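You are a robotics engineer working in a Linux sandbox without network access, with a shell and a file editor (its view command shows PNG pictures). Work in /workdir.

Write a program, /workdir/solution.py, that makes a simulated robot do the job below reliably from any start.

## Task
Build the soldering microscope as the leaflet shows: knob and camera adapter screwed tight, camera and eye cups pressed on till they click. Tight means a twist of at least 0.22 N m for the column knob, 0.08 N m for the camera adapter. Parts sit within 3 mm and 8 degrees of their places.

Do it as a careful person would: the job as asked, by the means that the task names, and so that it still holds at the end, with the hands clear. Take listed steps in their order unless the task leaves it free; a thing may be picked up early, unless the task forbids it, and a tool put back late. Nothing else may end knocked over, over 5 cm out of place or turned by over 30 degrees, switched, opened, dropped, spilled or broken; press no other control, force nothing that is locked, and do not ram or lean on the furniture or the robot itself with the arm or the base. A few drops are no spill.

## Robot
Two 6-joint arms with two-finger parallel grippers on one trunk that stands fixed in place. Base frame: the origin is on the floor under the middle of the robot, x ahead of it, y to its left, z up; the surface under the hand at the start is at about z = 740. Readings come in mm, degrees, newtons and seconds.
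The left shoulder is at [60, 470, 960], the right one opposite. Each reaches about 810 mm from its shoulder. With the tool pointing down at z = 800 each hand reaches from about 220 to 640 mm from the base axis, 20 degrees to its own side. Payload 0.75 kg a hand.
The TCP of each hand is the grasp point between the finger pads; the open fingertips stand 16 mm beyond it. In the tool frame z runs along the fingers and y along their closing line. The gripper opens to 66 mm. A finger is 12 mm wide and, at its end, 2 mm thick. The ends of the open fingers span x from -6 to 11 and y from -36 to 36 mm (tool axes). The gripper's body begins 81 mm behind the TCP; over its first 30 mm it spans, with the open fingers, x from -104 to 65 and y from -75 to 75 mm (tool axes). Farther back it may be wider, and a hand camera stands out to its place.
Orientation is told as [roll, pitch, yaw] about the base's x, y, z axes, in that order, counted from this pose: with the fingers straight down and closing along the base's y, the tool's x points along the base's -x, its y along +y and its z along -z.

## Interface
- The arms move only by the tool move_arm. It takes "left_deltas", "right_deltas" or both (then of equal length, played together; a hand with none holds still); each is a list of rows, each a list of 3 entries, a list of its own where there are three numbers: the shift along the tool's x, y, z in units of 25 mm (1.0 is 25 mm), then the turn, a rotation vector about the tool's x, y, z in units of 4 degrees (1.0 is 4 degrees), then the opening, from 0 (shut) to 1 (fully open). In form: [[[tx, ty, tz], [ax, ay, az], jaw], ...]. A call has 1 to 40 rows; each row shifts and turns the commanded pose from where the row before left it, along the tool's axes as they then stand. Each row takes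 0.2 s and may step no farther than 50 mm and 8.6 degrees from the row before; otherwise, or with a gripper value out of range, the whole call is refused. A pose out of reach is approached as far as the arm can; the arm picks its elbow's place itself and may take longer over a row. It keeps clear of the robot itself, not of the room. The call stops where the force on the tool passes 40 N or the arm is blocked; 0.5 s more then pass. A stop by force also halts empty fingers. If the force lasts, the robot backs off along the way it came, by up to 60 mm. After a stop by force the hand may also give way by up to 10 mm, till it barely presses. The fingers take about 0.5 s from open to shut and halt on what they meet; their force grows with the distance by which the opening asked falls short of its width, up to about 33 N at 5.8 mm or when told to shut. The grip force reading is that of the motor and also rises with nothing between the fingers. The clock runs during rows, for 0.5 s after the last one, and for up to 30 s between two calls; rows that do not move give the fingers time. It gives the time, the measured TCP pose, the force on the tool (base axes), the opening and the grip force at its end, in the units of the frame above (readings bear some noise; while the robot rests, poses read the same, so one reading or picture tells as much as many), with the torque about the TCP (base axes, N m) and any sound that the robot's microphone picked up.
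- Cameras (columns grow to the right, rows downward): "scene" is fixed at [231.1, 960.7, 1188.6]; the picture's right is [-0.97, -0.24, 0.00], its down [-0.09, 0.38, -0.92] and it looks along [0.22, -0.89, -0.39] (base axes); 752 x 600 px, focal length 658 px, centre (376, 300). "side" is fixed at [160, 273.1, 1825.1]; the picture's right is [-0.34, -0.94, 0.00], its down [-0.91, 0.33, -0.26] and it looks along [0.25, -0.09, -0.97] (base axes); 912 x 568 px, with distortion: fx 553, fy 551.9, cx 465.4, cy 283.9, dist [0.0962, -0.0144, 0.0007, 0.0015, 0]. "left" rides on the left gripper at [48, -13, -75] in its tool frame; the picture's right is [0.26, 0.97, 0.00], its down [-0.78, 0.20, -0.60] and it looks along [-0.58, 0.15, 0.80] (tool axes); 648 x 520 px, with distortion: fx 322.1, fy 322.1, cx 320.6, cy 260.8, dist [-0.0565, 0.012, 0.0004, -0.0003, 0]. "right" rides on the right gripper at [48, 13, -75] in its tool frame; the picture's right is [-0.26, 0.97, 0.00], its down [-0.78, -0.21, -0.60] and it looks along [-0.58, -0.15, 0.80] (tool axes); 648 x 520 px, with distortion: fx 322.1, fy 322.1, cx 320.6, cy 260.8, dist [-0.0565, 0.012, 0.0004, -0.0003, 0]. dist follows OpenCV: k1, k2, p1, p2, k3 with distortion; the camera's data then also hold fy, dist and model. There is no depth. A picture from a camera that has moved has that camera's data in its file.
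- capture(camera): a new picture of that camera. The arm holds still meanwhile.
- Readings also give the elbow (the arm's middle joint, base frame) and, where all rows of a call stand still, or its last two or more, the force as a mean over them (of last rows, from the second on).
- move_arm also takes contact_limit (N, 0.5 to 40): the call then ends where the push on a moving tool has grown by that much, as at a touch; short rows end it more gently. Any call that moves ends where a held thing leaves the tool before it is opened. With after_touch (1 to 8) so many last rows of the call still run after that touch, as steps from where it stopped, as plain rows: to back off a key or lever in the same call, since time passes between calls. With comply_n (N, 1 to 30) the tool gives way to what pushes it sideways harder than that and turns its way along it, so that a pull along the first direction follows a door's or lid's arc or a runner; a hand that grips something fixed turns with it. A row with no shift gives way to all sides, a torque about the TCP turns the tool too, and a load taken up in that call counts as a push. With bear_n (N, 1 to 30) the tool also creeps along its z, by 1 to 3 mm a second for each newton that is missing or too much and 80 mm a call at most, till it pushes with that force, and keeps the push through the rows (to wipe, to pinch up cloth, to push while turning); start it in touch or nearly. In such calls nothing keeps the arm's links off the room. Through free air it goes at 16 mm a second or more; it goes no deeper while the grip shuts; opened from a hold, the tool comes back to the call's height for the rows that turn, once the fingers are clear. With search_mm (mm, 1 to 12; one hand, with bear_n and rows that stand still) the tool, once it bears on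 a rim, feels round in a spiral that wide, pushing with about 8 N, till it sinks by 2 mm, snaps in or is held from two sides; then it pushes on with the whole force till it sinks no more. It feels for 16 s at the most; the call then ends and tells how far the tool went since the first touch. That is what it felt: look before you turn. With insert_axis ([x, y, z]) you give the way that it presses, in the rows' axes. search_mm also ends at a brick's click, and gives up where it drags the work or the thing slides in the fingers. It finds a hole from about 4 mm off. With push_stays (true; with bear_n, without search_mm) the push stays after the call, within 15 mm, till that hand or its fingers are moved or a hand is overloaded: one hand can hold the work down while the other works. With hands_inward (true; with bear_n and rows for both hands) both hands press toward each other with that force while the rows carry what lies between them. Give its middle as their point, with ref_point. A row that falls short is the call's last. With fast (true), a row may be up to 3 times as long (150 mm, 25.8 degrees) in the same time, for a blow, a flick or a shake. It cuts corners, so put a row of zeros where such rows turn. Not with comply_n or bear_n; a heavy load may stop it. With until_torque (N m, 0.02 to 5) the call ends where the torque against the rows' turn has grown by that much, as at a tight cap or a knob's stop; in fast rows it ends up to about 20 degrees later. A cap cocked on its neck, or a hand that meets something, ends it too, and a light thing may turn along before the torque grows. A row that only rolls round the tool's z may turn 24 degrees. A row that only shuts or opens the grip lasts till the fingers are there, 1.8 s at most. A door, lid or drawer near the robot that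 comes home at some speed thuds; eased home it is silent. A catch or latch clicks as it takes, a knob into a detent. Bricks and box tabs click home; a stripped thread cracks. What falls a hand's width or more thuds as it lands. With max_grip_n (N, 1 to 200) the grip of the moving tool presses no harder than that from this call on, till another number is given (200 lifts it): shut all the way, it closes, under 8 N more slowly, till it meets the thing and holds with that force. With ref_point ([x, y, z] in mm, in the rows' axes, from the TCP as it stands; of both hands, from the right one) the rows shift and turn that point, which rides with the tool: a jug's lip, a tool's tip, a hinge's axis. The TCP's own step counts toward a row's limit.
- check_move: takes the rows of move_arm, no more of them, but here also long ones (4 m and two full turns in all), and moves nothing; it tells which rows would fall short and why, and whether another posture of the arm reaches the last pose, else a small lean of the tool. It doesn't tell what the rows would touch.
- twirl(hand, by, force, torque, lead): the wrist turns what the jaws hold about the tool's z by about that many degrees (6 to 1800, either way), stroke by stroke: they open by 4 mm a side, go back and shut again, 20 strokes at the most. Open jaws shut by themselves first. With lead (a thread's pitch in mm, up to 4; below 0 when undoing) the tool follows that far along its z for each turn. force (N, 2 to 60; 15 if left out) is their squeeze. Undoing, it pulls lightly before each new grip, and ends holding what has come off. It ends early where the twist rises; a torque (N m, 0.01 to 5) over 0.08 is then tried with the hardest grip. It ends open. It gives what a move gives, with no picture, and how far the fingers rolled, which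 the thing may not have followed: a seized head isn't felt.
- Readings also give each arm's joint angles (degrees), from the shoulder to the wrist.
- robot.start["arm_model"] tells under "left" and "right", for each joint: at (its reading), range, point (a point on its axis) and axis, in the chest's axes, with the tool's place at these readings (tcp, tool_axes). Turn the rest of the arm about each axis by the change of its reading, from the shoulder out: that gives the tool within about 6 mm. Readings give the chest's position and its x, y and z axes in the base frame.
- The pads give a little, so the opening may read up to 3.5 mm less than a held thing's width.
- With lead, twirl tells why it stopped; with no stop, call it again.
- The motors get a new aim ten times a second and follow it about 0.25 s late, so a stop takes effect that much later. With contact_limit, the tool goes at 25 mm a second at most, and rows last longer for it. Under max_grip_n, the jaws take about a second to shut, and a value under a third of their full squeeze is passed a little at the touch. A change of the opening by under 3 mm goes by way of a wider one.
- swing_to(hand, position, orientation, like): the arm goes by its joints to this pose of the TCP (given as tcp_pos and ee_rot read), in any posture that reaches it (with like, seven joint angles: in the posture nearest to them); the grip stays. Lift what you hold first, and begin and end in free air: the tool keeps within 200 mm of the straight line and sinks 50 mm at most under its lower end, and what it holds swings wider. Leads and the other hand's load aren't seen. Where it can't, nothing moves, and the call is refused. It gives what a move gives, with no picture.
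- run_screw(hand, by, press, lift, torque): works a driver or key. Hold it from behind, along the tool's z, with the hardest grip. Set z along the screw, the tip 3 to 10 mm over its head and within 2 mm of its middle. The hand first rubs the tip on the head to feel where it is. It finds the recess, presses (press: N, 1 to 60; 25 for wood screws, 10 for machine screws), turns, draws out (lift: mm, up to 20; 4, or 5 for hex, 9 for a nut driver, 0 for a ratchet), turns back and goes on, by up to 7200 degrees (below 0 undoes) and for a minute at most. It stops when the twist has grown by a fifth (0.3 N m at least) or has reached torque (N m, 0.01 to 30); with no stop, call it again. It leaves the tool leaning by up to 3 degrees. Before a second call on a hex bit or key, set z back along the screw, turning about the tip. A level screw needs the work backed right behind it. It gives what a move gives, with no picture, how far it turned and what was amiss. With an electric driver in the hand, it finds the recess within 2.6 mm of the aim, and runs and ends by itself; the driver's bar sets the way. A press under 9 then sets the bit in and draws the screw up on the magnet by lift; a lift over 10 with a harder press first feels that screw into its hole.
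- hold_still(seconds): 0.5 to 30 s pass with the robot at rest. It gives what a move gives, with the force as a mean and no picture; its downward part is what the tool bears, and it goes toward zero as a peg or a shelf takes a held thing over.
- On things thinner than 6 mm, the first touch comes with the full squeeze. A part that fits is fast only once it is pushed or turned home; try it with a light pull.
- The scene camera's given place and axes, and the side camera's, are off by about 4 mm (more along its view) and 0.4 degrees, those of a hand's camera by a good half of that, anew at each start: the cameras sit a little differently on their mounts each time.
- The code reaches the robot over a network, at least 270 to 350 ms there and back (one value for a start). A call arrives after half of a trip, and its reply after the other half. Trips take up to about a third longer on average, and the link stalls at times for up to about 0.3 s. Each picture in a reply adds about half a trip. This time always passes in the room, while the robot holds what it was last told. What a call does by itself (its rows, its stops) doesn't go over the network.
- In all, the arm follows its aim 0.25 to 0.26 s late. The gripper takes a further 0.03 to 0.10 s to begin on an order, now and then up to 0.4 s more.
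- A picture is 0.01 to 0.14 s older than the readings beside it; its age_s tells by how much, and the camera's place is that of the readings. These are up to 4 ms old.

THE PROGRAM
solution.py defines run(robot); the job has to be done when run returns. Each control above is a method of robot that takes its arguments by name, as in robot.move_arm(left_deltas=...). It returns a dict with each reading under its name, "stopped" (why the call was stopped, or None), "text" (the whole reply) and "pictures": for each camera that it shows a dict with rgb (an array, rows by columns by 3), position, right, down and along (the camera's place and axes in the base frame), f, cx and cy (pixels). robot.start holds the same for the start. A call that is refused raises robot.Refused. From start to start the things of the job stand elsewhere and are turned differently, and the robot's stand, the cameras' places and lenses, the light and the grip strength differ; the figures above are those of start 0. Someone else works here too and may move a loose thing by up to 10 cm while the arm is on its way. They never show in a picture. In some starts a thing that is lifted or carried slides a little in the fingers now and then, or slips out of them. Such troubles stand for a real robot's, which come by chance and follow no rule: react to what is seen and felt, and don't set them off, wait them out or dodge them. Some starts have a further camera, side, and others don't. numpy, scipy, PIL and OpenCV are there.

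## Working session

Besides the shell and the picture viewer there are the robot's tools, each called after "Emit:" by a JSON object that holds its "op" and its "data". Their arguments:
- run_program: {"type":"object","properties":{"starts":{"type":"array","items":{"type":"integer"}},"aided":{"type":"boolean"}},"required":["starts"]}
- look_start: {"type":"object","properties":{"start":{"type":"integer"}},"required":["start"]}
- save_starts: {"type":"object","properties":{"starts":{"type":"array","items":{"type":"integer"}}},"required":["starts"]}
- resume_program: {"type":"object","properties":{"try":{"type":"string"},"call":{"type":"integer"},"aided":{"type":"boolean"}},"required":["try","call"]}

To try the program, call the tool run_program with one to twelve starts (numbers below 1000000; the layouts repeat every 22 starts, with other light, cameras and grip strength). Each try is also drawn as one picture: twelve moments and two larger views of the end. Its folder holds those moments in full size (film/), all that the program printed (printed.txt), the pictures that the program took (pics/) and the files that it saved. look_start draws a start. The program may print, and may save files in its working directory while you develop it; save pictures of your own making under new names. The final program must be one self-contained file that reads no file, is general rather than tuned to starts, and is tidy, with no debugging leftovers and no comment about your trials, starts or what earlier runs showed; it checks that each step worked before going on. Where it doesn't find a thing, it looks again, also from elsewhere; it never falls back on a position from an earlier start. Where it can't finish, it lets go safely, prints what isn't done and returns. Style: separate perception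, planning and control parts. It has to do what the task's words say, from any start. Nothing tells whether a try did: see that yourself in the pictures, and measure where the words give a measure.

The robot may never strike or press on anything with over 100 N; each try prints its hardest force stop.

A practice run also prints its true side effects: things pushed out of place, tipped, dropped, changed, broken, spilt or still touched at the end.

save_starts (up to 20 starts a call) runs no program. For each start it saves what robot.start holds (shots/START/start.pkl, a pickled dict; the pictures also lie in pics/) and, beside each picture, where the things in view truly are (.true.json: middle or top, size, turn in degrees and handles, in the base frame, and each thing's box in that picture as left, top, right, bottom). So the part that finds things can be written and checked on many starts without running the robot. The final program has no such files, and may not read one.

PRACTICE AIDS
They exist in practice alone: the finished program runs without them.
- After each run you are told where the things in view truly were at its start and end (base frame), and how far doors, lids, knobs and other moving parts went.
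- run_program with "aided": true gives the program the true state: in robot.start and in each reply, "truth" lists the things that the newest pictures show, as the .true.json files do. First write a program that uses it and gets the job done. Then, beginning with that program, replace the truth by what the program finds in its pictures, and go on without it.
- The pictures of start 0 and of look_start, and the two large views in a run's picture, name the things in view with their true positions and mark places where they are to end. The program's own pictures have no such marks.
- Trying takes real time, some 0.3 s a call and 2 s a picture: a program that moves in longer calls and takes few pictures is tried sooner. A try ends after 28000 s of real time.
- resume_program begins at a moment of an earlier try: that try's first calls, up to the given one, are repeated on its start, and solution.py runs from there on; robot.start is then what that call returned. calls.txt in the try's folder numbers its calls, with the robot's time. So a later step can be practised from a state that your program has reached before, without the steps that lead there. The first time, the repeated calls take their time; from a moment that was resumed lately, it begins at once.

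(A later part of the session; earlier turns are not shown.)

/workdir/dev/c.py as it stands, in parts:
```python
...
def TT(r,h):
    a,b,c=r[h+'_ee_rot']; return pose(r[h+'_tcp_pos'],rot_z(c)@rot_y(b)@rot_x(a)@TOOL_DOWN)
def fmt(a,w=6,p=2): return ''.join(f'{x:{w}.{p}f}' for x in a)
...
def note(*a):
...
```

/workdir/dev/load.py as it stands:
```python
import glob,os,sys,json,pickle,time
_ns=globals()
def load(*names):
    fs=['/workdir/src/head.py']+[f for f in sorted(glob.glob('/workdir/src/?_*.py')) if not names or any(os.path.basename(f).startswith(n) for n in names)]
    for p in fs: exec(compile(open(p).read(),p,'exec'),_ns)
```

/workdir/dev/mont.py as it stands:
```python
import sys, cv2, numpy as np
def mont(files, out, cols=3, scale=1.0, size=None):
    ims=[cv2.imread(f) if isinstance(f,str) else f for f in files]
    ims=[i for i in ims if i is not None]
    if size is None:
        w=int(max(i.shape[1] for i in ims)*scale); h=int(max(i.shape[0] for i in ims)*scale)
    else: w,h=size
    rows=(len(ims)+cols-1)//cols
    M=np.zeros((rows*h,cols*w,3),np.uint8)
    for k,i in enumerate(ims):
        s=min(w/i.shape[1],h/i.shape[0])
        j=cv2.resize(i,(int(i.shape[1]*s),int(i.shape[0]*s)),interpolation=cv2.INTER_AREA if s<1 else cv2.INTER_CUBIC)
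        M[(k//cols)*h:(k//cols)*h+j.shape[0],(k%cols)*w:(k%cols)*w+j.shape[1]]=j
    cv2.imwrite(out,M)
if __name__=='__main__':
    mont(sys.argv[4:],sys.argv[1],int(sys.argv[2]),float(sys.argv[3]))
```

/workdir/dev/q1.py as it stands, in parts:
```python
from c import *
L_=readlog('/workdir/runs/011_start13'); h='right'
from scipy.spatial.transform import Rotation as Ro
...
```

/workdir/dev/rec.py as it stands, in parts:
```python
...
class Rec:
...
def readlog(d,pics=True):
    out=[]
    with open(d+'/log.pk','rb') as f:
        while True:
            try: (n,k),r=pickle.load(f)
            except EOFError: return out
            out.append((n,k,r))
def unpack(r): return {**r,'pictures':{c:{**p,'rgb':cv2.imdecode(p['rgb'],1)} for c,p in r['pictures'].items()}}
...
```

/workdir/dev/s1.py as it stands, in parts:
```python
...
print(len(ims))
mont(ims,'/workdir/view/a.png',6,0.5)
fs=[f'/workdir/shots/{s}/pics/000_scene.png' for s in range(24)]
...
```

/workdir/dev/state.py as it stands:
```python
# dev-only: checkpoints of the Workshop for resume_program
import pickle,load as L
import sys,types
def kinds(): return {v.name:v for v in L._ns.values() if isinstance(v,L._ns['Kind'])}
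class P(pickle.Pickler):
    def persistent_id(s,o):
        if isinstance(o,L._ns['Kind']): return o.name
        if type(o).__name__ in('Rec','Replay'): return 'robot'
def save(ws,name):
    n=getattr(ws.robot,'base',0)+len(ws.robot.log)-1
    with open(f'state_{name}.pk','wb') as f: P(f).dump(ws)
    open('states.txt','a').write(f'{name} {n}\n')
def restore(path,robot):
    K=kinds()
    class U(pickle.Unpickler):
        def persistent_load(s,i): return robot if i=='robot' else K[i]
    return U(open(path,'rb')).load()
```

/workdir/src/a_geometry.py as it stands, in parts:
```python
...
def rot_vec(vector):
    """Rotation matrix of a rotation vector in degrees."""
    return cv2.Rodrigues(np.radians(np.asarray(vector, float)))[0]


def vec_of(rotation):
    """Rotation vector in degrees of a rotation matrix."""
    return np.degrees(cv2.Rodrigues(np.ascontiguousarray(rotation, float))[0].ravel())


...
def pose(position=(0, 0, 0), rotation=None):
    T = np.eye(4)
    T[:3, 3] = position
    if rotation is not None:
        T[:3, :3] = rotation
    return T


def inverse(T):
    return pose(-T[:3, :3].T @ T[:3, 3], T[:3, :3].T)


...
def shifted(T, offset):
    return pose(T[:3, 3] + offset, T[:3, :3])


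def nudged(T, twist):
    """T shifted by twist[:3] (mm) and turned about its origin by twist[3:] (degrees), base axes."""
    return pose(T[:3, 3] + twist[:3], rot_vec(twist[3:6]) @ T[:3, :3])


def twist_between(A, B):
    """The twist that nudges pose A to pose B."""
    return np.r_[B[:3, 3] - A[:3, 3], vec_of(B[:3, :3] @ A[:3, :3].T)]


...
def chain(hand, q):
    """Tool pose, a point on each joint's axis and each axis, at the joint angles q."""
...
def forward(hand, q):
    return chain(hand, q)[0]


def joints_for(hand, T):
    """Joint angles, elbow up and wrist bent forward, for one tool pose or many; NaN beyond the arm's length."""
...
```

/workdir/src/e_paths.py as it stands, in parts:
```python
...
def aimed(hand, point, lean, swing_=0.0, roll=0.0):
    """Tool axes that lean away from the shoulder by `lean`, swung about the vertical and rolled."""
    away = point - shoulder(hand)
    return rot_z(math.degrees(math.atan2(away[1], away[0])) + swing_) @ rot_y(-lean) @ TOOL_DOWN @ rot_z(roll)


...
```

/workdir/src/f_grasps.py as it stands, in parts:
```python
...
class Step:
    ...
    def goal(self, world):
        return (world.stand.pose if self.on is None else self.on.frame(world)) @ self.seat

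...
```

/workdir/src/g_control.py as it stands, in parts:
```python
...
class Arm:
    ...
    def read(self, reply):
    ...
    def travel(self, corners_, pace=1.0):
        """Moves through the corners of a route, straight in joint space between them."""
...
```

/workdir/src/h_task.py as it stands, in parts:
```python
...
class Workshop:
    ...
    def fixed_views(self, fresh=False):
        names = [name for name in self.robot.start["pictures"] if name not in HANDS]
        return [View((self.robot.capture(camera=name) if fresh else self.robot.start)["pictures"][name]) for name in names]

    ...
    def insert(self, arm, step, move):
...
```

```bash
cd /workdir/dev && cat > m1.py <<'E'
from c import *
def rowsum(T,rows):
    for t,a,j in rows: T=T@pose(np.array(t)*25,rot_vec(np.array(a)*4))
    return T
def trace(d,h,a,b,show=True):
    Lg=readlog(d); C=TT(Lg[0][2],h); out=[]
    for i,(n,k,r) in enumerate(Lg):
        if n=='move_arm' and h+'_deltas' in k:
            C=rowsum(C,k[h+'_deltas'])
            if r['stopped']: C=TT(r,h)
            q=joints_for(h,TT(r,h)); qc=joints_for(h,C); out.append((i,q,qc,r))
            if a<=i<=b and show: print(i,len(k[h+'_deltas']),'q',fmt(q,8),' slack',fmt(qc-q),' d',fmt(twist_between(TT(r,h),C),6,1),r['stopped'] or '', [l for l in r['text'].split('\n') if ':' not in l[:25] or 'short' in l])
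    return out
if __name__=='__main__': trace('../runs/'+sys.argv[1],sys.argv[2],int(sys.argv[3]),int(sys.argv[4]))
E
python m1.py 013_start12 left 58 138; python m1.py 013_start8 right 108 126
```

```text
60 16 q    26.01    3.42  127.98  -10.83   57.39   -0.69  slack   0.42  0.53  0.44 -0.56  0.06  0.33  d   -3.5   1.3  -3.8   0.9   0.7  -0.5  ["left joints allow a turn about the tool's z of: [170.0, -170.0]"]
62 7 q    22.27   21.26  119.09   -6.25   59.96   -4.68  slack  -0.49  0.50  0.01 -0.25 -0.19 -0.35  d    0.3   3.3  -2.7   0.2   0.3  -0.0  ["left joints allow a turn about the tool's z of: [170.0, -180.0]"]
64 9 q    21.35   24.35  123.48   -6.52   51.57   -6.09  slack  -0.51  0.35  0.78 -0.63 -0.32  0.18  d   -4.3   6.0  -3.2   0.6   0.6   0.1  ["left joints allow a turn about the tool's z of: [170.0, -180.0]"]
65 5 q    21.33   23.78  123.08   -6.30   51.76   -5.36  slack   0.05 -0.49  0.07 -0.35 -0.08  0.64  d    1.6   0.1   2.2   0.2  -0.7   0.3  ["left joints allow a turn about the tool's z of: [170.0, -180.0]"]
66 5 q    21.44   23.80  123.00   -5.98   51.75   -5.45  slack  -0.06 -0.51  0.15 -0.67 -0.06  0.73  d    1.6   1.6   2.2   0.4  -0.7   0.2  ["left joints allow a turn about the tool's z of: [170.0, -180.0]"]
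67 9 q    21.48   16.05  122.19   -5.31   60.48   -6.21  slack   0.01 -0.72 -0.03 -0.62  0.03  0.10  d    2.5   0.9   3.7   0.1  -0.8  -0.4  ["left joints allow a turn about the tool's z of: [160.0, -180.0]"]
69 31 q    50.55   47.54   67.39   11.70   53.11  130.73  slack   0.32 -0.03  0.04  0.24 -0.32  0.10  d   -2.4  -3.0   0.4  -0.4  -0.0  -0.1  ["left joints allow a turn about the tool's z of: [300.0, -40.0]"]
71 17 q    49.62   46.01   71.79   20.99   46.00  123.23  slack   0.00  0.00  0.00  0.00  0.00  0.00  d    0.0   0.0   0.0   0.0   0.0   0.0 stopped in row 7 (left hand): the held thing left the tool; the commanded pose is now the measured one ["left joints allow a turn about the tool's z of: [300.0, -50.0]", 'stopped in row 7 (left hand): the held thing left the tool; the commanded pose is now the measured one']
73 14 q    49.04   46.61   73.14   21.96   43.68  121.43  slack  -0.23  0.54  0.25  0.31  0.03 -0.56  d   -0.7   3.2  -6.7   0.4   0.5  -0.1  ["left joints allow a turn about the tool's z of: [290.0, -50.0]"]
75 14 q    49.39   46.27   74.14   22.05   43.10  121.51  slack  -0.28  0.53  0.11  0.32  0.05 -0.57  d    0.2   2.9  -5.8   0.3   0.4  -0.1  ["left joints allow a turn about the tool's z of: [290.0, -50.0]"]
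77 14 q    49.81   46.16   73.76   21.75   43.44  122.15  slack  -0.20  0.51  0.36  0.36 -0.22 -0.49  d   -0.6   2.9  -6.7   0.3   0.4   0.0  ["left joints allow a turn about the tool's z of: [290.0, -50.0]"]
79 14 q    50.28   46.05   73.62   21.57   43.45  122.87  slack  -0.19  0.54  0.32  0.27 -0.14 -0.52  d   -0.6   3.0  -7.0   0.4   0.4  -0.1  ["left joints allow a turn about the tool's z of: [290.0, -50.0]"]
80 8 q    50.29   47.01   73.55   21.84   42.53  122.46  slack  -0.21  0.68  0.42  0.46 -0.26 -0.73  d   -1.1   3.4  -8.6   0.4   0.5  -0.1  ["left joints allow a turn about the tool's z of: [290.0, -50.0]"]
82 7 q    50.21   47.11   73.60   22.43   42.21  121.92  slack  -0.12  1.25  0.36  0.15 -0.55 -0.57  d   -1.5   4.1 -14.1   0.8   0.5  -0.1  ["left joints allow a turn about the tool's z of: [290.0, -50.0]"]
84 4 q    50.19   47.14   73.53   22.63   42.28  121.76  slack  -0.10  0.66  0.44 -0.28 -0.12 -0.10  d   -1.4   4.4  -9.2   0.9   0.4  -0.1  ["left joints allow a turn about the tool's z of: [290.0, -50.0]"]
85 4 q    51.45   46.93   73.56   22.41   42.29  121.94  slack  -1.36  0.87  0.41 -0.07 -0.12 -0.28  d    8.7  11.6 -11.0   1.0   0.6   1.1  ["left joints allow a turn about the tool's z of: [290.0, -50.0]"]
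86 9 q    50.21   41.91   76.91   21.40   44.70  121.94  slack  -0.26 -1.28  0.81  0.34  0.02 -0.41  d    0.6   2.0   8.3  -0.5  -0.2   0.0  ["left joints allow a turn about the tool's z of: [290.0, -50.0]"]
88 16 q    40.49   37.35   82.09  -35.79   46.39  101.21  slack  -0.29 -0.45  0.31 -0.29 -0.20 -0.74  d    1.7   2.7   3.0   0.3  -0.3  -0.6  ["left joints allow a turn about the tool's z of: [270.0, -70.0]"]
90 9 q    37.80   56.96   52.78  -34.67   69.58   93.84  slack  -0.33  0.99 -1.37 -0.40  0.56 -0.89  d    4.1   2.9  -2.1   0.8   0.1  -0.2  ["left joints allow a turn about the tool's z of: [260.0, -80.0]"]
92 10 q    35.98   61.81   50.20  -36.03   67.24   93.21  slack  -0.26  0.25 -0.03 -0.65  0.01 -0.52  d    1.9   3.9  -1.3   0.8   0.0  -0.4  ["left joints allow a turn about the tool's z of: [260.0, -80.0]"]
93 5 q    36.02   61.27   52.08  -35.56   67.06   93.33  slack   0.32 -1.11  0.39 -0.57 -0.07  0.46  d    1.4  -3.3  10.3  -0.2  -1.1  -0.2  ["left joints allow a turn about the tool's z of: [260.0, -80.0]"]
94 5 q    36.08   61.19   52.16  -35.66   67.14   93.52  slack   0.26 -1.04  0.31 -0.47 -0.16  0.28  d    1.8  -3.2   9.8  -0.3  -1.0  -0.3  ["left joints allow a turn about the tool's z of: [260.0, -80.0]"]
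95 9 q    36.17   56.20   52.04  -34.73   71.40   90.85  slack   0.24 -1.13 -0.50 -0.47  0.24 -0.45  d    3.3  -3.7  15.0  -0.3  -1.3  -0.6  ["left joints allow a turn about the tool's z of: [260.0, -80.0]"]
97 29 q    56.18   49.31   63.40  -13.66   38.80   13.78  slack  -0.17  0.35 -0.28  0.33 -0.14 -0.28  d    1.4  -0.1  -2.0  -0.1   0.1   0.0  ["left joints allow a turn about the tool's z of: [190.0, -160.0]"]
99 14 q    56.08   51.75   63.81  -13.58   36.07   14.89  slack  -0.08  0.25  0.47  0.21 -0.43  0.02  d   -1.0   1.8  -5.2   0.1   0.4   0.1  ["left joints allow a turn about the tool's z of: [190.0, -160.0]"]
101 14 q    56.17   51.56   63.31  -13.23   36.43   14.79  slack  -0.11  0.43  0.52 -0.04 -0.34  0.02  d   -0.7   3.1  -7.6   0.5   0.4   0.0  ["left joints allow a turn about the tool's z of: [190.0, -160.0]"]
103 14 q    56.05   51.75   63.74  -13.41   36.02   14.90  slack  -0.11  0.25  0.53  0.09 -0.39 -0.09  d   -0.7   2.5  -5.6   0.3   0.3  -0.0  ["left joints allow a turn about the tool's z of: [190.0, -160.0]"]
105 14 q    56.07   51.53   63.74  -13.35   36.25   14.85  slack  -0.13  0.40  0.31  0.13 -0.32 -0.14  d   -0.3   2.1  -6.0   0.3   0.3  -0.0  ["left joints allow a turn about the tool's z of: [190.0, -160.0]"]
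107 14 q    56.05   51.62   63.35  -13.16   36.32   14.65  slack  -0.09  0.46  0.48 -0.05 -0.32  0.05  d   -0.9   2.9  -7.6   0.5   0.4   0.0  ["left joints allow a turn about the tool's z of: [190.0, -160.0]"]
108 8 q    56.07   52.77   63.37  -13.55   35.19   15.14  slack  -0.11  0.54  0.42 -0.05 -0.34  0.03  d   -0.7   3.0  -8.1   0.5   0.4   0.0  ["left joints allow a turn about the tool's z of: [190.0, -160.0]"]
110 7 q    56.06   52.97   63.39  -13.72   34.78   15.32  slack  -0.10  1.11  0.32 -0.13 -0.61  0.14  d   -1.1   3.4 -13.4   0.7   0.5   0.0  ["left joints allow a turn about the tool's z of: [190.0, -160.0]"]
112 4 q    56.10   53.00   63.33  -13.91   34.84   15.51  slack  -0.15  0.53  0.43  0.24 -0.18 -0.26  d   -1.1   3.5  -8.4   0.6   0.5  -0.0  ["left joints allow a turn about the tool's z of: [190.0, -160.0]"]
113 4 q    56.05   52.96   63.68  -14.54   34.51   16.04  slack  -0.10  0.57  0.08  0.87  0.14 -0.78  d   -2.0   2.1  -7.4   0.5   0.8  -0.2  ["left joints allow a turn about the tool's z of: [190.0, -160.0]"]
114 9 q    56.54   46.17   70.64  -15.40   34.55   17.27  slack   0.32 -1.22  0.57  0.41 -0.09 -0.50  d   -3.5  -2.6   9.6  -0.6  -0.3  -0.6  ["left joints allow a turn about the tool's z of: [190.0, -150.0]"]
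116 21 q     4.94   42.99   63.75   -4.37   82.52   10.03  slack  -0.06  0.61 -1.20 -1.03  0.65  0.03  d    3.0   3.9   0.7   1.0  -0.0  -0.2  ["left joints allow a turn about the tool's z of: [180.0, -160.0]"]
118 8 q    -0.93   53.06   60.12    5.18   85.66   19.80  slack  -0.09  0.24 -0.83 -1.12  0.51  0.64  d    1.8   4.7   1.4   1.2  -0.0   0.2  ["left joints allow a turn about the tool's z of: [190.0, -150.0]"]
120 9 q    -0.30   53.16   65.13    5.34   80.31   19.25  slack   0.30  0.21  0.15 -1.16 -0.01  0.02  d   -1.8   1.5  -2.5   1.0   0.4  -0.8  ["left joints allow a turn about the tool's z of: [190.0, -150.0]"]
121 5 q    -0.28   53.16   65.36    5.32   80.09   19.16  slack   0.28  0.21 -0.08 -1.14  0.21  0.11  d   -1.2   1.6  -1.5   1.0   0.4  -0.7  ["left joints allow a turn about the tool's z of: [190.0, -150.0]"]
122 9 q    -0.05   48.45   64.72    4.98   85.31   19.90  slack   0.24 -1.28 -0.77 -1.17  0.59  0.77  d    5.2   2.1  14.0   1.3  -1.4   0.0  ["left joints allow a turn about the tool's z of: [190.0, -150.0]"]
124 40 q    53.31   36.94   77.04  -22.92   59.02 -107.20  slack   0.19 -0.83  0.30 -0.03 -0.07 -0.69  d   -1.2  -1.3   6.1  -0.2  -0.3  -0.9  ["left joints allow a turn about the tool's z of: [60.0, -280.0]"]
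125 9 q    56.28   48.74   62.63  -23.95   59.53 -117.79  slack  -0.28  0.35 -0.03  0.27 -0.43 -0.62  d    1.7   0.8  -3.5   0.0   0.2  -0.4  ["left joints allow a turn about the tool's z of: [50.0, -290.0]"]
127 14 q    56.07   50.34   63.15  -23.08   55.99 -117.46  slack  -0.07  0.42  0.70 -0.09 -0.36  0.02  d   -1.6   3.5  -7.9   0.7   0.4  -0.1  ["left joints allow a turn about the tool's z of: [50.0, -290.0]"]
129 14 q    56.18   50.41   63.30  -22.97   56.17 -117.55  slack  -0.08  0.18  0.80 -0.23 -0.56  0.25  d   -0.8   2.9  -5.7   0.4   0.2   0.0  ["left joints allow a turn about the tool's z of: [50.0, -290.0]"]
131 14 q    56.26   50.39   62.96  -23.00   56.47 -117.57  slack  -0.17  0.25  0.61 -0.08 -0.45  0.03  d   -0.1   3.1  -5.7   0.4   0.3   0.0  ["left joints allow a turn about the tool's z of: [50.0, -290.0]"]
133 14 q    56.11   50.37   62.80  -22.85   56.47 -117.94  slack  -0.14  0.27  0.72 -0.19 -0.43  0.26  d   -0.5   3.6  -6.4   0.5   0.2   0.1  ["left joints allow a turn about the tool's z of: [50.0, -290.0]"]
135 14 q    56.12   50.43   62.66  -22.83   56.54 -117.97  slack  -0.12  0.20  1.04 -0.26 -0.66  0.40  d   -1.0   4.1  -7.2   0.5   0.2   0.1  ["left joints allow a turn about the tool's z of: [50.0, -290.0]"]
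136 8 q    56.11   51.39   62.95  -23.13   55.55 -117.33  slack  -0.10  0.32  0.88 -0.30 -0.77  0.33  d   -0.7   3.3  -7.4   0.4   0.2   0.0  ["left joints allow a turn about the tool's z of: [50.0, -290.0]"]
138 7 q    56.19   51.46   62.90  -23.48   55.47 -116.94  slack  -0.18  0.99  0.96 -0.16 -1.40  0.32  d   -1.1   3.8 -14.6   0.4   0.4  -0.1  ["left joints allow a turn about the tool's z of: [50.0, -290.0]"]
108 9 q   -32.54   30.78  122.00   47.69   55.25   33.92  slack  -1.95 -1.12  0.71 -0.13 -1.00  1.65  d   -2.4 -12.6   2.6  -1.0   0.5  -3.4  ["right joints allow a turn about the tool's z of: [140.0, -200.0]"]
109 5 q   -32.45   30.80  121.91   47.48   55.28   34.08  slack  -2.04 -1.13  0.80  0.08 -1.03  1.49  d   -2.4 -12.7   2.7  -0.9   0.4  -3.6  ["right joints allow a turn about the tool's z of: [140.0, -200.0]"]
110 9 q   -32.47   22.10  122.20   43.48   60.68   40.75  slack  -1.85 -2.10 -0.28 -0.38 -0.45  2.83  d    3.4 -15.6  10.5  -1.5  -0.3  -3.9  ["right joints allow a turn about the tool's z of: [130.0, -210.0]"]
112 40 q    20.23   22.32  108.15  -25.95   50.33  -51.27  slack  -2.39  1.00 -2.64  0.17  1.92 -0.11  d   11.6 -15.5   4.1  -0.4  -0.0  -3.0  ["right joints allow a turn about the tool's z of: [220.0, -120.0]"]
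113 20 q    40.21   30.38  105.23  -57.63   39.97  -80.20  slack  -2.97  1.36 -2.78  2.43  1.48 -2.50  d   16.9 -18.3  -0.7  -0.4   0.7  -3.6  ["right joints allow a turn about the tool's z of: [250.0, -90.0]"]
115 14 q    40.90   33.38  103.89  -58.15   39.33  -79.93  slack  -3.39  1.34 -2.86  1.89  1.53 -1.88  d   20.2 -21.5   0.4  -0.3   0.2  -4.1  ["right joints allow a turn about the tool's z of: [250.0, -90.0]"]
117 14 q    40.78   33.46  103.69  -58.55   39.23  -79.67  slack  -3.46  1.28 -2.65  2.21  1.49 -2.22  d   19.0 -22.8  -0.5  -0.4   0.5  -4.2  ["right joints allow a turn about the tool's z of: [250.0, -90.0]"]
119 14 q    40.84   33.54  104.18  -58.82   39.06  -79.37  slack  -3.52  1.17 -2.68  2.07  1.43 -1.98  d   19.9 -22.6   0.7  -0.2   0.2  -4.3  ["right joints allow a turn about the tool's z of: [250.0, -90.0]"]
121 14 q    40.55   33.40  104.07  -58.76   39.06  -79.61  slack  -3.36  1.25 -2.85  2.31  1.54 -2.25  d   19.4 -21.3   0.5  -0.3   0.4  -4.1  ["right joints allow a turn about the tool's z of: [250.0, -90.0]"]
123 14 q    40.68   33.48  103.89  -58.62   39.15  -79.59  slack  -3.29  1.21 -2.73  2.24  1.59 -2.18  d   18.8 -21.3   0.5  -0.3   0.4  -4.1  ["right joints allow a turn about the tool's z of: [250.0, -90.0]"]
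124 8 q    40.73   34.90  103.93  -60.17   38.47  -77.64  slack  -3.34  1.18 -2.83  2.47  1.53 -2.40  d   19.4 -21.2   0.7  -0.3   0.4  -4.1  ["right joints allow a turn about the tool's z of: [250.0, -90.0]"]
126 7 q    40.88   35.18  103.86  -61.18   38.68  -76.15  slack  -3.50  2.00 -2.87  2.47  0.80 -2.57  d   18.6 -21.5  -6.5  -0.3   1.0  -3.8  ["right joints allow a turn about the tool's z of: [250.0, -100.0]"]
```

```bash
cd /workdir && cat > solution.py <<'E'
import sys; sys.path.insert(0,'/workdir/dev')
from c import *
def run(robot):
    rb=Rec(robot); arms=[Arm(rb,h) for h in HANDS]
    for a in arms:
        p=np.array([520,300*SIDE[a.hand],930.]); a.travel([a.q,joints_for(a.hand,pose(p,aimed(a.hand,p,35,10)))])
    def step(ds,rest=1):
        k={}
        for a in arms:
            R=forward(a.hand,a.q)[:3,:3]
            k[a.hand+'_deltas']=[[(np.array(d)@R/25).tolist(),[0,0,0],1] for d in ds]+[[[0,0,0],[0,0,0],1]]*rest
        rb.move_arm(**k)
    for d in ((0,0,-1),(0,1,0),(1,0,0)):
        d=np.array(d,float); step([d*6,d*5,d*4,d*2,d])
        for i in range(22): step([d*.3])
E
```

```text
(no output)
```

Emit:
{"op": "run_program", "data": {"starts": [12]}}

```text
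start 12: the program ran to its end; ended at 92 s after 71 calls; force stops 0; side effects: none; picture: runs/014_start12/film.png
truly, at the start (base frame, mm): blue stage plate middle [314.0, 388.0, 753.0], turned 153.0 degrees; stage clip middle [550.0, 459.0, 748.0], turned 115.0 degrees; stage clip middle [594.0, 201.0, 748.0], turned 2.0 degrees; yellow spot lamp middle [269.0, -87.0, 782.0], turned 56.0 degrees; yellow spot lamp middle [381.0, -167.0, 782.0], turned 157.0 degrees; ring light middle [460.0, 205.0, 761.0], turned -90.0 degrees; red guard lens middle [347.0, -377.0, 758.0], turned -58.0 degrees; brass spacer sleeve middle [423.0, -354.0, 760.0], turned 120.0 degrees; focus arm middle [463.0, 325.0, 771.0], turned -90.0 degrees; black column washer middle [272.0, -272.0, 758.0], turned -90.0 degrees; zoom body middle [308.0, -171.0, 788.0], turned 165.0 degrees; prism head middle [518.0, -331.0, 781.0], turned -89.0 degrees; eyepiece middle [417.0, -298.0, 773.0], turned 92.0 degrees; eyepiece middle [277.0, 44.0, 773.0], turned 59.0 degrees; column knob middle [314.0, -479.0, 752.0], turned -97.0 degrees; camera adapter middle [447.0, -448.0, 756.0], turned -178.0 degrees
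truly, at the end (base frame, mm): blue stage plate middle [314.0, 388.0, 753.0], turned 153.0 degrees; stage clip middle [550.0, 459.0, 748.0], turned 115.0 degrees; stage clip middle [594.0, 201.0, 748.0], turned 2.0 degrees; yellow spot lamp middle [269.0, -87.0, 782.0], turned 56.0 degrees; yellow spot lamp middle [381.0, -167.0, 782.0], turned 157.0 degrees; ring light middle [460.0, 205.0, 761.0], turned -90.0 degrees; red guard lens middle [347.0, -377.0, 758.0], turned -58.0 degrees; brass spacer sleeve middle [423.0, -354.0, 760.0], turned 120.0 degrees; focus arm middle [463.0, 325.0, 771.0], turned -90.0 degrees; black column washer middle [272.0, -272.0, 758.0], turned -90.0 degrees; zoom body middle [308.0, -171.0, 788.0], turned 165.0 degrees; prism head middle [518.0, -331.0, 781.0], turned -89.0 degrees; eyepiece middle [417.0, -298.0, 773.0], turned 92.0 degrees; eyepiece middle [277.0, 44.0, 773.0], turned 59.0 degrees; column knob middle [314.0, -479.0, 752.0], turned -97.0 degrees; camera adapter middle [447.0, -448.0, 756.0], turned -178.0 degrees
```

```bash
cd /workdir/dev && cat > m2.py <<'E'
from c import *
Lg=readlog('../runs/'+sys.argv[1])
for b in range(3):
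  for h in HANDS:
    P=np.array([r[h+'_tcp_pos'] for n,k,r in Lg[3+23*b:26+23*b]]); ax=(2,1,0)[b]
    print(h,ax,fmt(P[:,ax]-P[0,ax],5,1))
    for j in (0,1,2,4):
        Q=np.array([joints_for(h,TT(r,h))[j] for n,k,r in Lg[3+23*b:26+23*b]]); 
        if h=='left': print('    q',j+1,fmt((Q-Q[0])*100,5,0))
E
python m2.py 014_start12
```

```text
left 2   0.0 -1.1 -1.3 -1.5 -2.0 -2.0 -2.2 -2.9 -3.1 -3.3 -3.4 -3.6 -3.7 -4.2 -4.4 -4.7 -4.9 -5.2 -5.4 -5.8 -6.0 -6.2 -6.3
    q 1     0   -2   -4   -5   -6   -7   -6    2    1    0   -7   -8   -9   -7   -8   -7   -9  -11   -5  -12  -12  -11   -9
    q 2     0   13   16   17   20   23   26   32   36   36   35   38   36   40   42   43   41   44   46   54   55   59   60
    q 3     0    1   -3   -0    6   11    7   13   13   17   24   21   30   40   37   43   51   48   50   46   50   48   54
    q 5     0   -5    5    1   -9  -34  -21  -27  -30  -34  -56  -46  -65  -87  -77  -83  -89  -81  -79  -87  -91  -93 -108
right 2   0.0 -0.2 -0.5 -0.6 -1.0 -1.3 -1.7 -2.1 -2.3 -2.6 -2.8 -3.9 -4.1 -4.2 -4.4 -4.4 -4.7 -5.6 -5.8 -5.9 -6.1 -6.2 -6.4
left 1   0.0  0.5  0.7  0.8  1.3  2.0  2.2  2.3  2.4  3.0  3.1  3.2  4.7  4.7  4.8  4.9  5.1  5.1  5.4  5.5  5.6  6.3  6.4
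    q 1     0   -4   -6   -7  -21  -35  -37  -38  -37  -44  -45  -46  -71  -71  -72  -74  -77  -74  -80  -81  -82  -92  -94
    q 2     0   -4   -6   -8   -9  -11  -14  -16  -16  -17  -19  -20  -29  -29  -31  -31  -30  -32  -31  -32  -34  -37  -37
    q 3     0   -1    3    6   14   12   16   19   19   21   24   25   35   35   38   39   32   39   34   35   38   47   48
    q 5     0   15   13   12  -20  -13  -14  -16  -13  -14  -15  -15  -23  -23  -24  -25  -11  -23  -19  -20  -21  -39  -39
right 1   0.0  0.1  0.1  0.2  0.3  0.5  0.5  1.7  1.9  2.2  2.4  2.5  2.7  4.0  4.2  5.3  5.4  5.5  5.7  5.8  6.0  6.0  6.1
left 0   0.0  0.6  0.8  1.0  1.7  2.1  2.3  2.4  2.5  2.7  2.9  3.2  3.4  3.6  4.3  4.5  4.7  4.7  4.9  5.0  5.7  5.9  6.0
    q 1     0  -10  -11   -9  -29  -31  -34  -33  -31  -32  -33  -38  -38  -39  -44  -46  -47  -48  -48  -48  -63  -64  -64
    q 2     0   12   14   16   27   28   31   32   41   42   44   61   60   62   65   67   69   86   85   86   91   94   95
    q 3     0   -7  -12  -18  -23  -35  -37  -41  -41  -47  -52  -59  -56  -62  -81  -85  -91  -90  -87  -90 -102 -107 -109
    q 5     0   -7   -4    2  -10   -0   -2    1   -7   -2    1   -1  -11   -8    6    9   12    4   -8   -6   -2   -1   -0
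right 0   0.0  0.2  0.5  0.7  0.8  1.8  2.0  2.2  2.5  2.7  2.9  3.0  3.0  3.6  3.8  4.1  4.4  4.5  5.3  5.5  5.8  5.9  6.0
```

```bash
cd /workdir/dev && cat mont.py && cat > v.py <<'E'
from c import *
# v.py run call call ... : montage of the pictures taken at these calls (overlay if there is one)
d='/workdir/runs/'+sys.argv[1]; Lg=None; ims=[]; opts=[a for a in sys.argv[2:] if a[0]=='-']
for a in [a for a in sys.argv[2:] if a[0]!='-']:
    f=f'{d}/ov/{a}.jpg'
    if os.path.exists(f) and '-r' not in opts: im=cv2.imread(f)
    else:
        if Lg is None: Lg=readlog(d); base=int(open(d+'/base.txt').read()) if os.path.exists(d+'/base.txt') else 0
        im=list(unpack(Lg[int(a)-base][2])['pictures'].values())[0]['rgb'][...,::-1].copy()
    if '-z' in opts: im=cv2.resize(im[90:400,130:510],None,fx=1.7,fy=1.7,interpolation=cv2.INTER_CUBIC)
    if '-g' in opts: im=(255*(im/255.)**.6).astype(np.uint8)
    cv2.putText(im,a,(8,28),0,.9,(0,0,255),2); ims.append(im)
n=len(ims); cols=1 if n==1 else 2 if n in(2,4) else 3 if n<10 else 4
mont(ims,'/workdir/view/a.png',cols,1 if n<5 else .7 if n<10 else .55)
E
python v.py 013_start8 67 77 80 82 84 88 116 127 131
```

```text
import sys, cv2, numpy as np
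def mont(files, out, cols=3, scale=1.0, size=None):
    ims=[cv2.imread(f) if isinstance(f,str) else f for f in files]
    ims=[i for i in ims if i is not None]
    if size is None:
        w=int(max(i.shape[1] for i in ims)*scale); h=int(max(i.shape[0] for i in ims)*scale)
    else: w,h=size
    rows=(len(ims)+cols-1)//cols
    M=np.zeros((rows*h,cols*w,3),np.uint8)
    for k,i in enumerate(ims):
        s=min(w/i.shape[1],h/i.shape[0])
        j=cv2.resize(i,(int(i.shape[1]*s),int(i.shape[0]*s)),interpolation=cv2.INTER_AREA if s<1 else cv2.INTER_CUBIC)
        M[(k//cols)*h:(k//cols)*h+j.shape[0],(k%cols)*w:(k%cols)*w+j.shape[1]]=j
    cv2.imwrite(out,M)
if __name__=='__main__':
    mont(sys.argv[4:],sys.argv[1],int(sys.argv[2]),float(sys.argv[3]))
```

View /workdir/view/a.png

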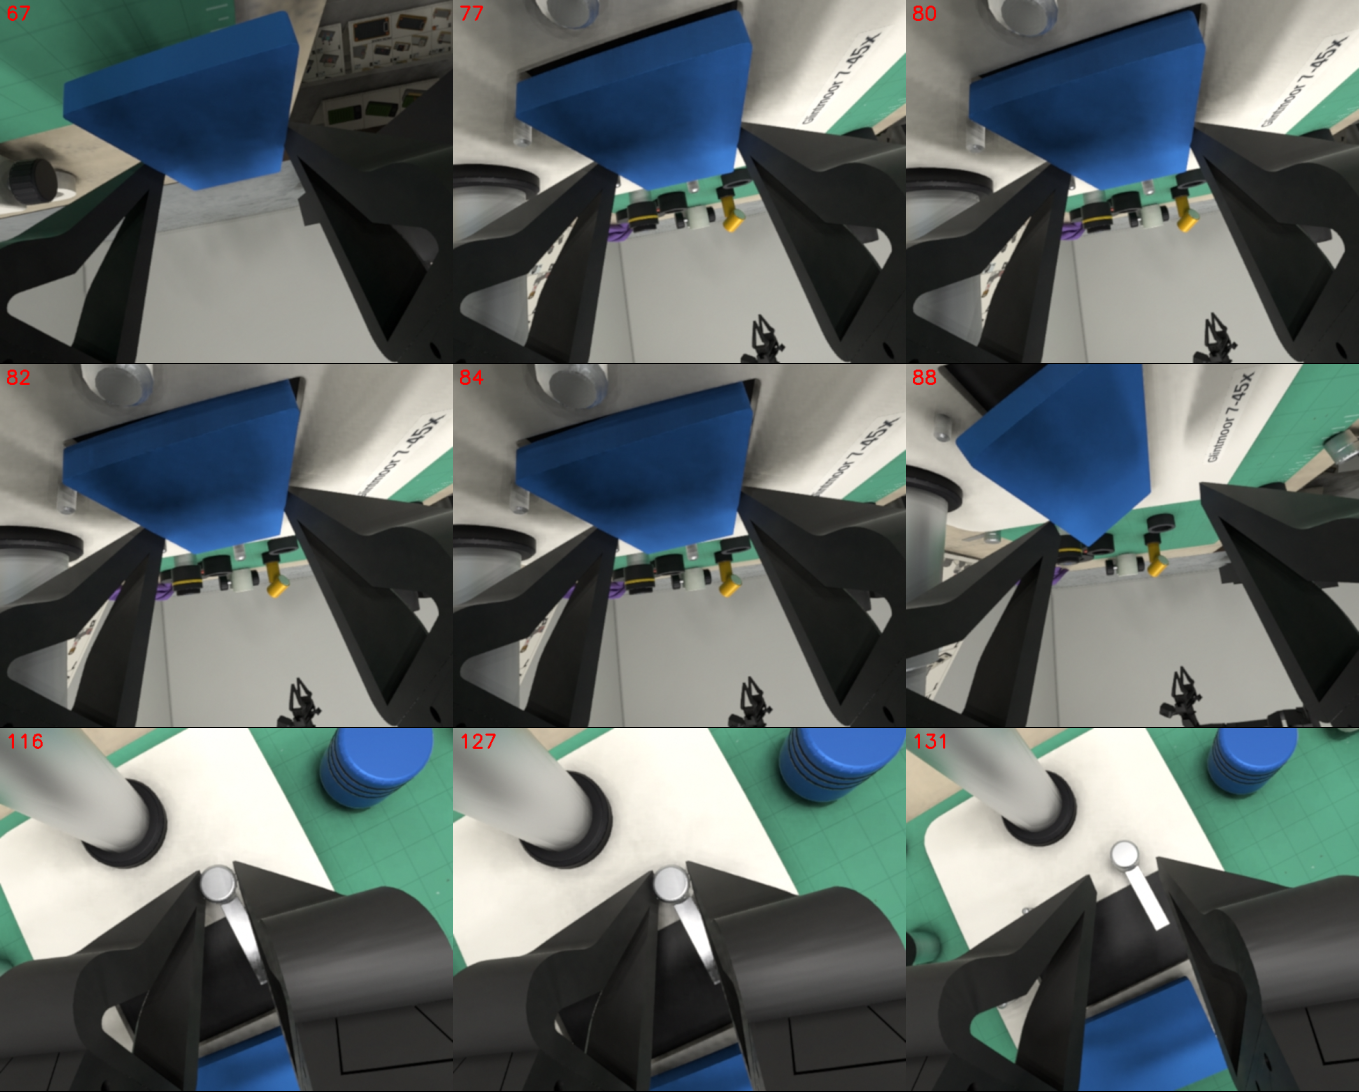

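```bash
cd /workdir/dev && cat > m3.py <<'E'
from m1 import *
import glob
X=[];Y=[]
for d in sys.argv[1:]:
  for h in HANDS:
    Lg=readlog('../runs/'+d); C=TT(Lg[0][2],h); prev=None
    for i,(n,k,r) in enumerate(Lg):
        if n=='move_arm' and h+'_deltas' in k:
            C=rowsum(C,k[h+'_deltas']); T=TT(r,h); q=joints_for(h,T)
            if r['stopped'] or 'bear_n' in k: C=T; prev=None; continue
            _,P,A=chain(h,q); F=np.array(r.get(h+'_mean force',r[h+'_wrist_force'])); M=np.array(r[h+'_wrist_torque'])
            tau=-(np.cross(A,T[:3,3]-P)@F/1000+A@M); s=joints_for(h,C)-q
            if prev is not None and np.abs(q-prev[0]).max()<12 and not np.isnan(s).any(): X.append(s-prev[1]); Y.append(tau-prev[2])
            prev=q,s,tau
X=np.array(X);Y=np.array(Y); print(len(X))
for j in range(6):
    x,y=X[:,j],Y[:,j]; k=x@y/(x@x); k2=y@y/(x@y); big=np.argsort(-abs(y))[:6]
    print(j+1,f'K {k:.2f}..{k2:.2f} corr {np.corrcoef(x,y)[0,1]:.2f} rms x {x.std():.2f} y {y.std():.2f}',' '.join(f'{x[b]:.2f}:{y[b]:.2f}' for b in big))
E
python m3.py 013_start12; python m3.py 013_start8
python - <<'E'
from c import *
for d,h in(('013_start12','left'),('013_start8','right')):
  for i,(n,k,r) in enumerate(readlog('../runs/'+d)):
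    if n=='move_arm' and h+'_deltas' in k and 88<i<112:
        T=TT(r,h); q=joints_for(h,T); _,P,A=chain(h,q); F=np.array(r.get(h+'_mean force',r[h+'_wrist_force'])); M=np.array(r[h+'_wrist_torque'])
        print(i,fmt(-(np.cross(A,T[:3,3]-P)@F/1000+A@M)),r[h+'_gripper_force'],end=' |' if i%2 else '\n')
  print()
r=readlog('../runs/013_start8')[81][2]; print([l for l in r['text'].split('\n') if not l.startswith(('left_','right_','chest'))], [k for k in r if not k.startswith(('left_','right_'))])
E
```

```text
40
1 K 0.71..4.25 corr 0.43 rms x 0.32 y 0.56 1.11:2.20 0.58:-1.84 -1.26:-1.22 -0.02:0.72 0.05:0.63 0.39:0.52
2 K 1.46..3.71 corr 0.65 rms x 0.62 y 1.56 -2.15:-3.65 0.58:3.37 0.67:3.20 -0.09:-3.19 -0.14:-2.96 -1.79:-2.50
3 K 1.94..4.51 corr 0.64 rms x 0.43 y 1.25 0.42:4.06 0.73:3.10 -0.81:-2.96 0.98:2.70 -0.07:2.31 0.77:2.06
4 K 0.15..4.72 corr 0.19 rms x 0.23 y 0.19 -0.00:-0.76 0.08:0.57 0.41:0.43 -0.35:0.32 0.19:0.23 0.22:-0.19
5 K 0.62..21.20 corr 0.17 rms x 0.29 y 1.00 -0.08:3.98 0.66:2.12 0.15:1.94 0.07:1.80 -0.52:1.68 0.14:1.46
6 K 0.08..0.30 corr 0.50 rms x 0.38 y 0.06 0.99:0.16 -0.73:-0.13 -0.62:-0.12 0.66:0.11 0.61:0.10 0.30:0.10
36
1 K 0.98..1.53 corr 0.80 rms x 0.62 y 0.75 -3.40:-3.82 0.03:1.54 0.08:-0.95 -0.13:-0.74 -0.04:0.59 0.76:-0.53
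2 K 1.74..3.99 corr 0.64 rms x 0.64 y 1.83 -0.46:-4.53 0.85:4.44 -1.56:-4.40 0.69:4.02 -1.59:-3.33 -0.02:-3.32
3 K 2.35..3.83 corr 0.78 rms x 0.42 y 1.27 -1.05:-3.99 1.29:3.56 0.69:2.49 -0.62:-1.78 -0.38:-1.60 0.46:1.51
4 K 0.03..19.10 corr 0.04 rms x 0.32 y 0.23 -0.42:0.59 -0.46:0.51 0.09:0.44 -0.44:-0.41 0.48:-0.38 -0.15:-0.38
5 K 0.84..9.17 corr 0.32 rms x 0.31 y 0.82 -0.28:2.99 0.24:2.13 -0.08:-1.60 -0.68:-1.26 0.25:1.21 0.52:1.08
6 K 0.08..0.47 corr 0.42 rms x 0.46 y 0.09 -0.13:-0.26 0.94:0.22 -0.55:-0.20 -0.06:0.19 -1.31:-0.13 0.64:0.12
90   0.92 -0.61 -2.05 -0.23 -1.81 -0.04 0.1
92   0.67 -0.38 -1.73 -0.30 -1.67 -0.07 0.0
93  -1.17  0.17  2.34  0.27  2.32  0.09 0.0 |94  -0.66  1.32  2.12  0.45  1.53  0.07 21.6
95   0.06 -1.86 -0.84 -0.31  0.17 -0.06 22.4 |97   0.08 -0.47 -2.13 -0.11 -1.39 -0.03 21.8 |99  -0.03  0.70 -0.16  0.08 -0.35  0.07 21.9 |101  -0.15  0.98  0.71  0.01  0.18 -0.00 22.0 |103   0.03  0.65 -0.06 -0.01 -0.25  0.01 21.4 |105  -0.23  1.22  1.03  0.03  0.36  0.03 21.8 |107  -0.17  1.23  0.85  0.01  0.26 -0.00 21.8 |108   0.02  3.06  0.55  0.05 -0.43  0.01 22.1
110  -0.49  4.78  0.84 -0.05 -0.69 -0.01 22.5

89   0.10  0.74  0.50 -0.01 -0.08 -0.04 0.1 |91  -0.09  0.86  0.66 -0.18 -0.03  0.02 0.1 |93  -0.57  0.11 -1.13  0.15 -0.75  0.01 0.0 |94  -0.31  1.94  1.36 -0.07  0.26  0.12 0.1
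95  -0.36  2.14  1.38 -0.16  0.15  0.10 33.0 |96  -0.05 -1.19 -0.23  0.28  0.46  0.08 33.2
98  -0.19  0.63  0.45  0.05 -0.11  0.01 32.9
100  -0.48  1.16  0.26  0.01 -0.41  0.01 32.5
101  -0.14  0.13  0.68  0.19  0.30  0.07 0.0 |102   0.20 -1.16 -0.51 -0.20  0.34 -0.07 0.0
104  -0.33 -1.09 -0.65  0.03  0.13  0.12 0.1
106  -0.06  0.84  0.63 -0.29 -0.14 -0.00 0.1
108   0.33  0.76  0.50 -0.16 -0.14 -0.03 0.0
109   0.17  0.92  0.37 -0.11 -0.23  0.01 33.1 |110   0.13 -1.13 -0.54  0.40  0.49  0.08 33.4

['t: 227.3', "right joints allow a turn about the tool's z of: [290.0, -50.0]", 'the right tool went since the first touch: [-1.2, 0.3, -1.1]'] ['stopped', 'text', 't', "right joints allow a turn about the tool's z of", 'the right tool went since the first touch', 'chest position', 'chest axes', 'pictures']
```

```bash
cd /workdir && cat > solution.py <<'E'
import sys; sys.path.insert(0,'/workdir/dev')
from c import *
def run(robot):
    rb=Rec(robot); arms=[Arm(rb,h) for h in HANDS]; C={}; G={}; rnd=np.random.default_rng(0); out=[]
    for a in arms:
        p=np.array([560,200*SIDE[a.hand],930.]); a.travel([a.q,joints_for(a.hand,pose(p,aimed(a.hand,p,40,10)))])
        C[a.hand]=forward(a.hand,a.q+a.slack); G[a.hand]=C[a.hand]
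    pats={'eased':(1,1,.7,.45,.25,.12,.04,.01,0),'mid':(1,1,.75,.5,.25,0),'big':(1,1,.6,0),'one':(1,1,0)}
    for name,rot in (('eased',0),('mid',0),('one',0),('eased',1),('one',1)):
      for rep in range(9):
        d=np.r_[rnd.uniform(-2,2,3),rnd.uniform(-1,1,3)*rot]; k={}
        for a in arms:
            h=a.hand; goal=nudged(G[h],d); q=joints_for(h,goal); back=forward(h,q+np.array([1.2,-2.6,-1.6,0,3,0]))[:3,3]-goal[:3,3]; rows=[]
            back=forward(h,q+np.array([1.2,-2.6,-1.6,0,4.2,0]))[:3,3]-goal[:3,3]
            for s in pats[name]:
                T=shifted(goal,back*s); st=inverse(C[h])@T; C[h]=T
                rows.append([(st[:3,3]/25).tolist(),(vec_of(st[:3,:3]).round(5)/4).tolist(),1])
            k[h+'_deltas']=rows+[[[0,0,0],[0,0,0],1]]*3
        r=rb.move_arm(**k); out.append((name,rot,[np.r_[twist_between(C[h],TT(r,h)),joints_for(h,C[h])-joints_for(h,TT(r,h))] for h in HANDS]))
    for i in range(0,len(out),9):
        A=np.array([o[2] for o in out[i+1:i+9]])
        for j in range(2): note(out[i][:2],'mean',fmt(A[:,j].mean(0),6,2),'sd',fmt(A[:,j].std(0),5,2))
E
```

```text
(no output)
```

Emit:
{"op": "run_program", "data": {"starts": [8]}}

```text
start 8: the program ran to its end; ended at 123 s after 47 calls; force stops 0; side effects: none; picture: runs/015_start8/film.png
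truly, at the start (base frame, mm): blue stage plate middle [310.0, 164.0, 753.0], turned -85.0 degrees; stage clip middle [271.0, -152.0, 752.0], turned -108.0 degrees; stage clip middle [612.0, -85.0, 757.0], turned 104.0 degrees; yellow spot lamp middle [421.0, 30.0, 782.0], turned -135.0 degrees; yellow spot lamp middle [663.0, -310.0, 773.0], turned -118.0 degrees; ring light middle [542.0, 47.0, 761.0], turned 133.0 degrees; red guard lens middle [430.0, -443.0, 758.0], turned 54.0 degrees; brass spacer sleeve middle [467.0, -517.0, 760.0], turned 7.0 degrees; focus arm middle [499.0, 233.0, 768.0], turned 163.0 degrees; black column washer middle [322.0, -472.0, 758.0], turned -90.0 degrees; zoom body middle [635.0, -431.0, 779.0], turned -103.0 degrees; prism head middle [541.0, -462.0, 781.0], turned 89.0 degrees; eyepiece middle [514.0, -80.0, 773.0], turned -166.0 degrees; eyepiece middle [486.0, -739.0, 755.0], turned -175.0 degrees; column knob middle [678.0, -528.0, 752.0], turned -28.0 degrees; camera adapter middle [580.0, -578.0, 768.0], turned -167.0 degrees
truly, at the end (base frame, mm): blue stage plate middle [310.0, 164.0, 753.0], turned -85.0 degrees; stage clip middle [271.0, -152.0, 752.0], turned -108.0 degrees; stage clip middle [612.0, -85.0, 757.0], turned 104.0 degrees; yellow spot lamp middle [421.0, 30.0, 782.0], turned -135.0 degrees; yellow spot lamp middle [663.0, -310.0, 773.0], turned -118.0 degrees; ring light middle [542.0, 47.0, 761.0], turned 133.0 degrees; red guard lens middle [430.0, -443.0, 758.0], turned 54.0 degrees; brass spacer sleeve middle [467.0, -517.0, 760.0], turned 7.0 degrees; focus arm middle [499.0, 233.0, 768.0], turned 163.0 degrees; black column washer middle [322.0, -472.0, 758.0], turned -90.0 degrees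; zoom body middle [635.0, -431.0, 779.0], turned -103.0 degrees; prism head middle [541.0, -462.0, 781.0], turned 89.0 degrees; eyepiece middle [514.0, -80.0, 773.0], turned -166.0 degrees; eyepiece middle [486.0, -739.0, 755.0], turned -175.0 degrees; column knob middle [678.0, -528.0, 752.0], turned -28.0 degrees; camera adapter middle [580.0, -578.0, 768.0], turned -167.0 degrees
```

```bash
cd /workdir && cat runs/015_start8/notes.txt
```

```text
47 ('eased', 0) mean  -1.01 -3.78 10.79 -0.84 -0.79  0.11 -0.41  1.01  0.17  0.11 -0.17 -0.68 sd  0.38 0.64 0.61 0.05 0.06 0.04 0.06 0.08 0.14 0.12 0.06 0.16
47 ('eased', 0) mean  -1.49  2.91  5.83  0.19 -0.24  0.14 -0.36  0.56  0.17  0.45 -0.36 -0.68 sd  0.47 0.35 0.40 0.03 0.04 0.00 0.06 0.07 0.11 0.11 0.09 0.14
47 ('mid', 0) mean  -0.85 -4.65 11.77 -0.85 -0.87  0.08 -0.50  1.01  0.33  0.16 -0.28 -0.75 sd  0.62 0.47 0.38 0.04 0.04 0.04 0.05 0.11 0.15 0.13 0.07 0.15
47 ('mid', 0) mean  -1.35  2.53  5.92  0.21 -0.26  0.06 -0.32  0.59  0.12  0.46 -0.30 -0.71 sd  0.44 0.43 0.48 0.02 0.03 0.04 0.04 0.11 0.17 0.15 0.10 0.19
47 ('one', 0) mean  -0.61 -5.10 11.22 -0.87 -0.86  0.09 -0.53  0.89  0.41  0.22 -0.24 -0.84 sd  0.68 1.11 0.79 0.04 0.04 0.05 0.10 0.20 0.28 0.17 0.15 0.24
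47 ('one', 0) mean   0.27  2.10  5.98  0.17 -0.22 -0.05 -0.22  0.37  0.53  0.65 -0.52 -0.91 sd  0.78 0.56 0.98 0.03 0.03 0.03 0.08 0.11 0.23 0.17 0.22 0.20
47 ('eased', 1) mean  -1.14 -4.11 10.20 -0.93 -0.79  0.14 -0.44  0.96  0.10  0.12 -0.02 -0.81 sd  0.40 0.58 0.50 0.09 0.16 0.11 0.07 0.03 0.09 0.30 0.21 0.31
47 ('eased', 1) mean  -1.40  3.52  4.97  0.26 -0.13  0.13 -0.39  0.41  0.26  0.31 -0.37 -0.65 sd  0.43 0.35 0.53 0.07 0.12 0.11 0.06 0.09 0.16 0.29 0.16 0.34
47 ('one', 1) mean  -1.22 -3.95 10.70 -0.95 -0.86  0.14 -0.43  1.05  0.03  0.17  0.03 -0.85 sd  0.74 0.41 0.59 0.08 0.12 0.12 0.09 0.13 0.17 0.31 0.18 0.34
47 ('one', 1) mean   0.02  1.68  6.29  0.26 -0.20 -0.04 -0.16  0.46  0.42  0.40 -0.52 -0.68 sd  0.82 1.30 0.47 0.09 0.09 0.12 0.20 0.14 0.26 0.44 0.21 0.53
```

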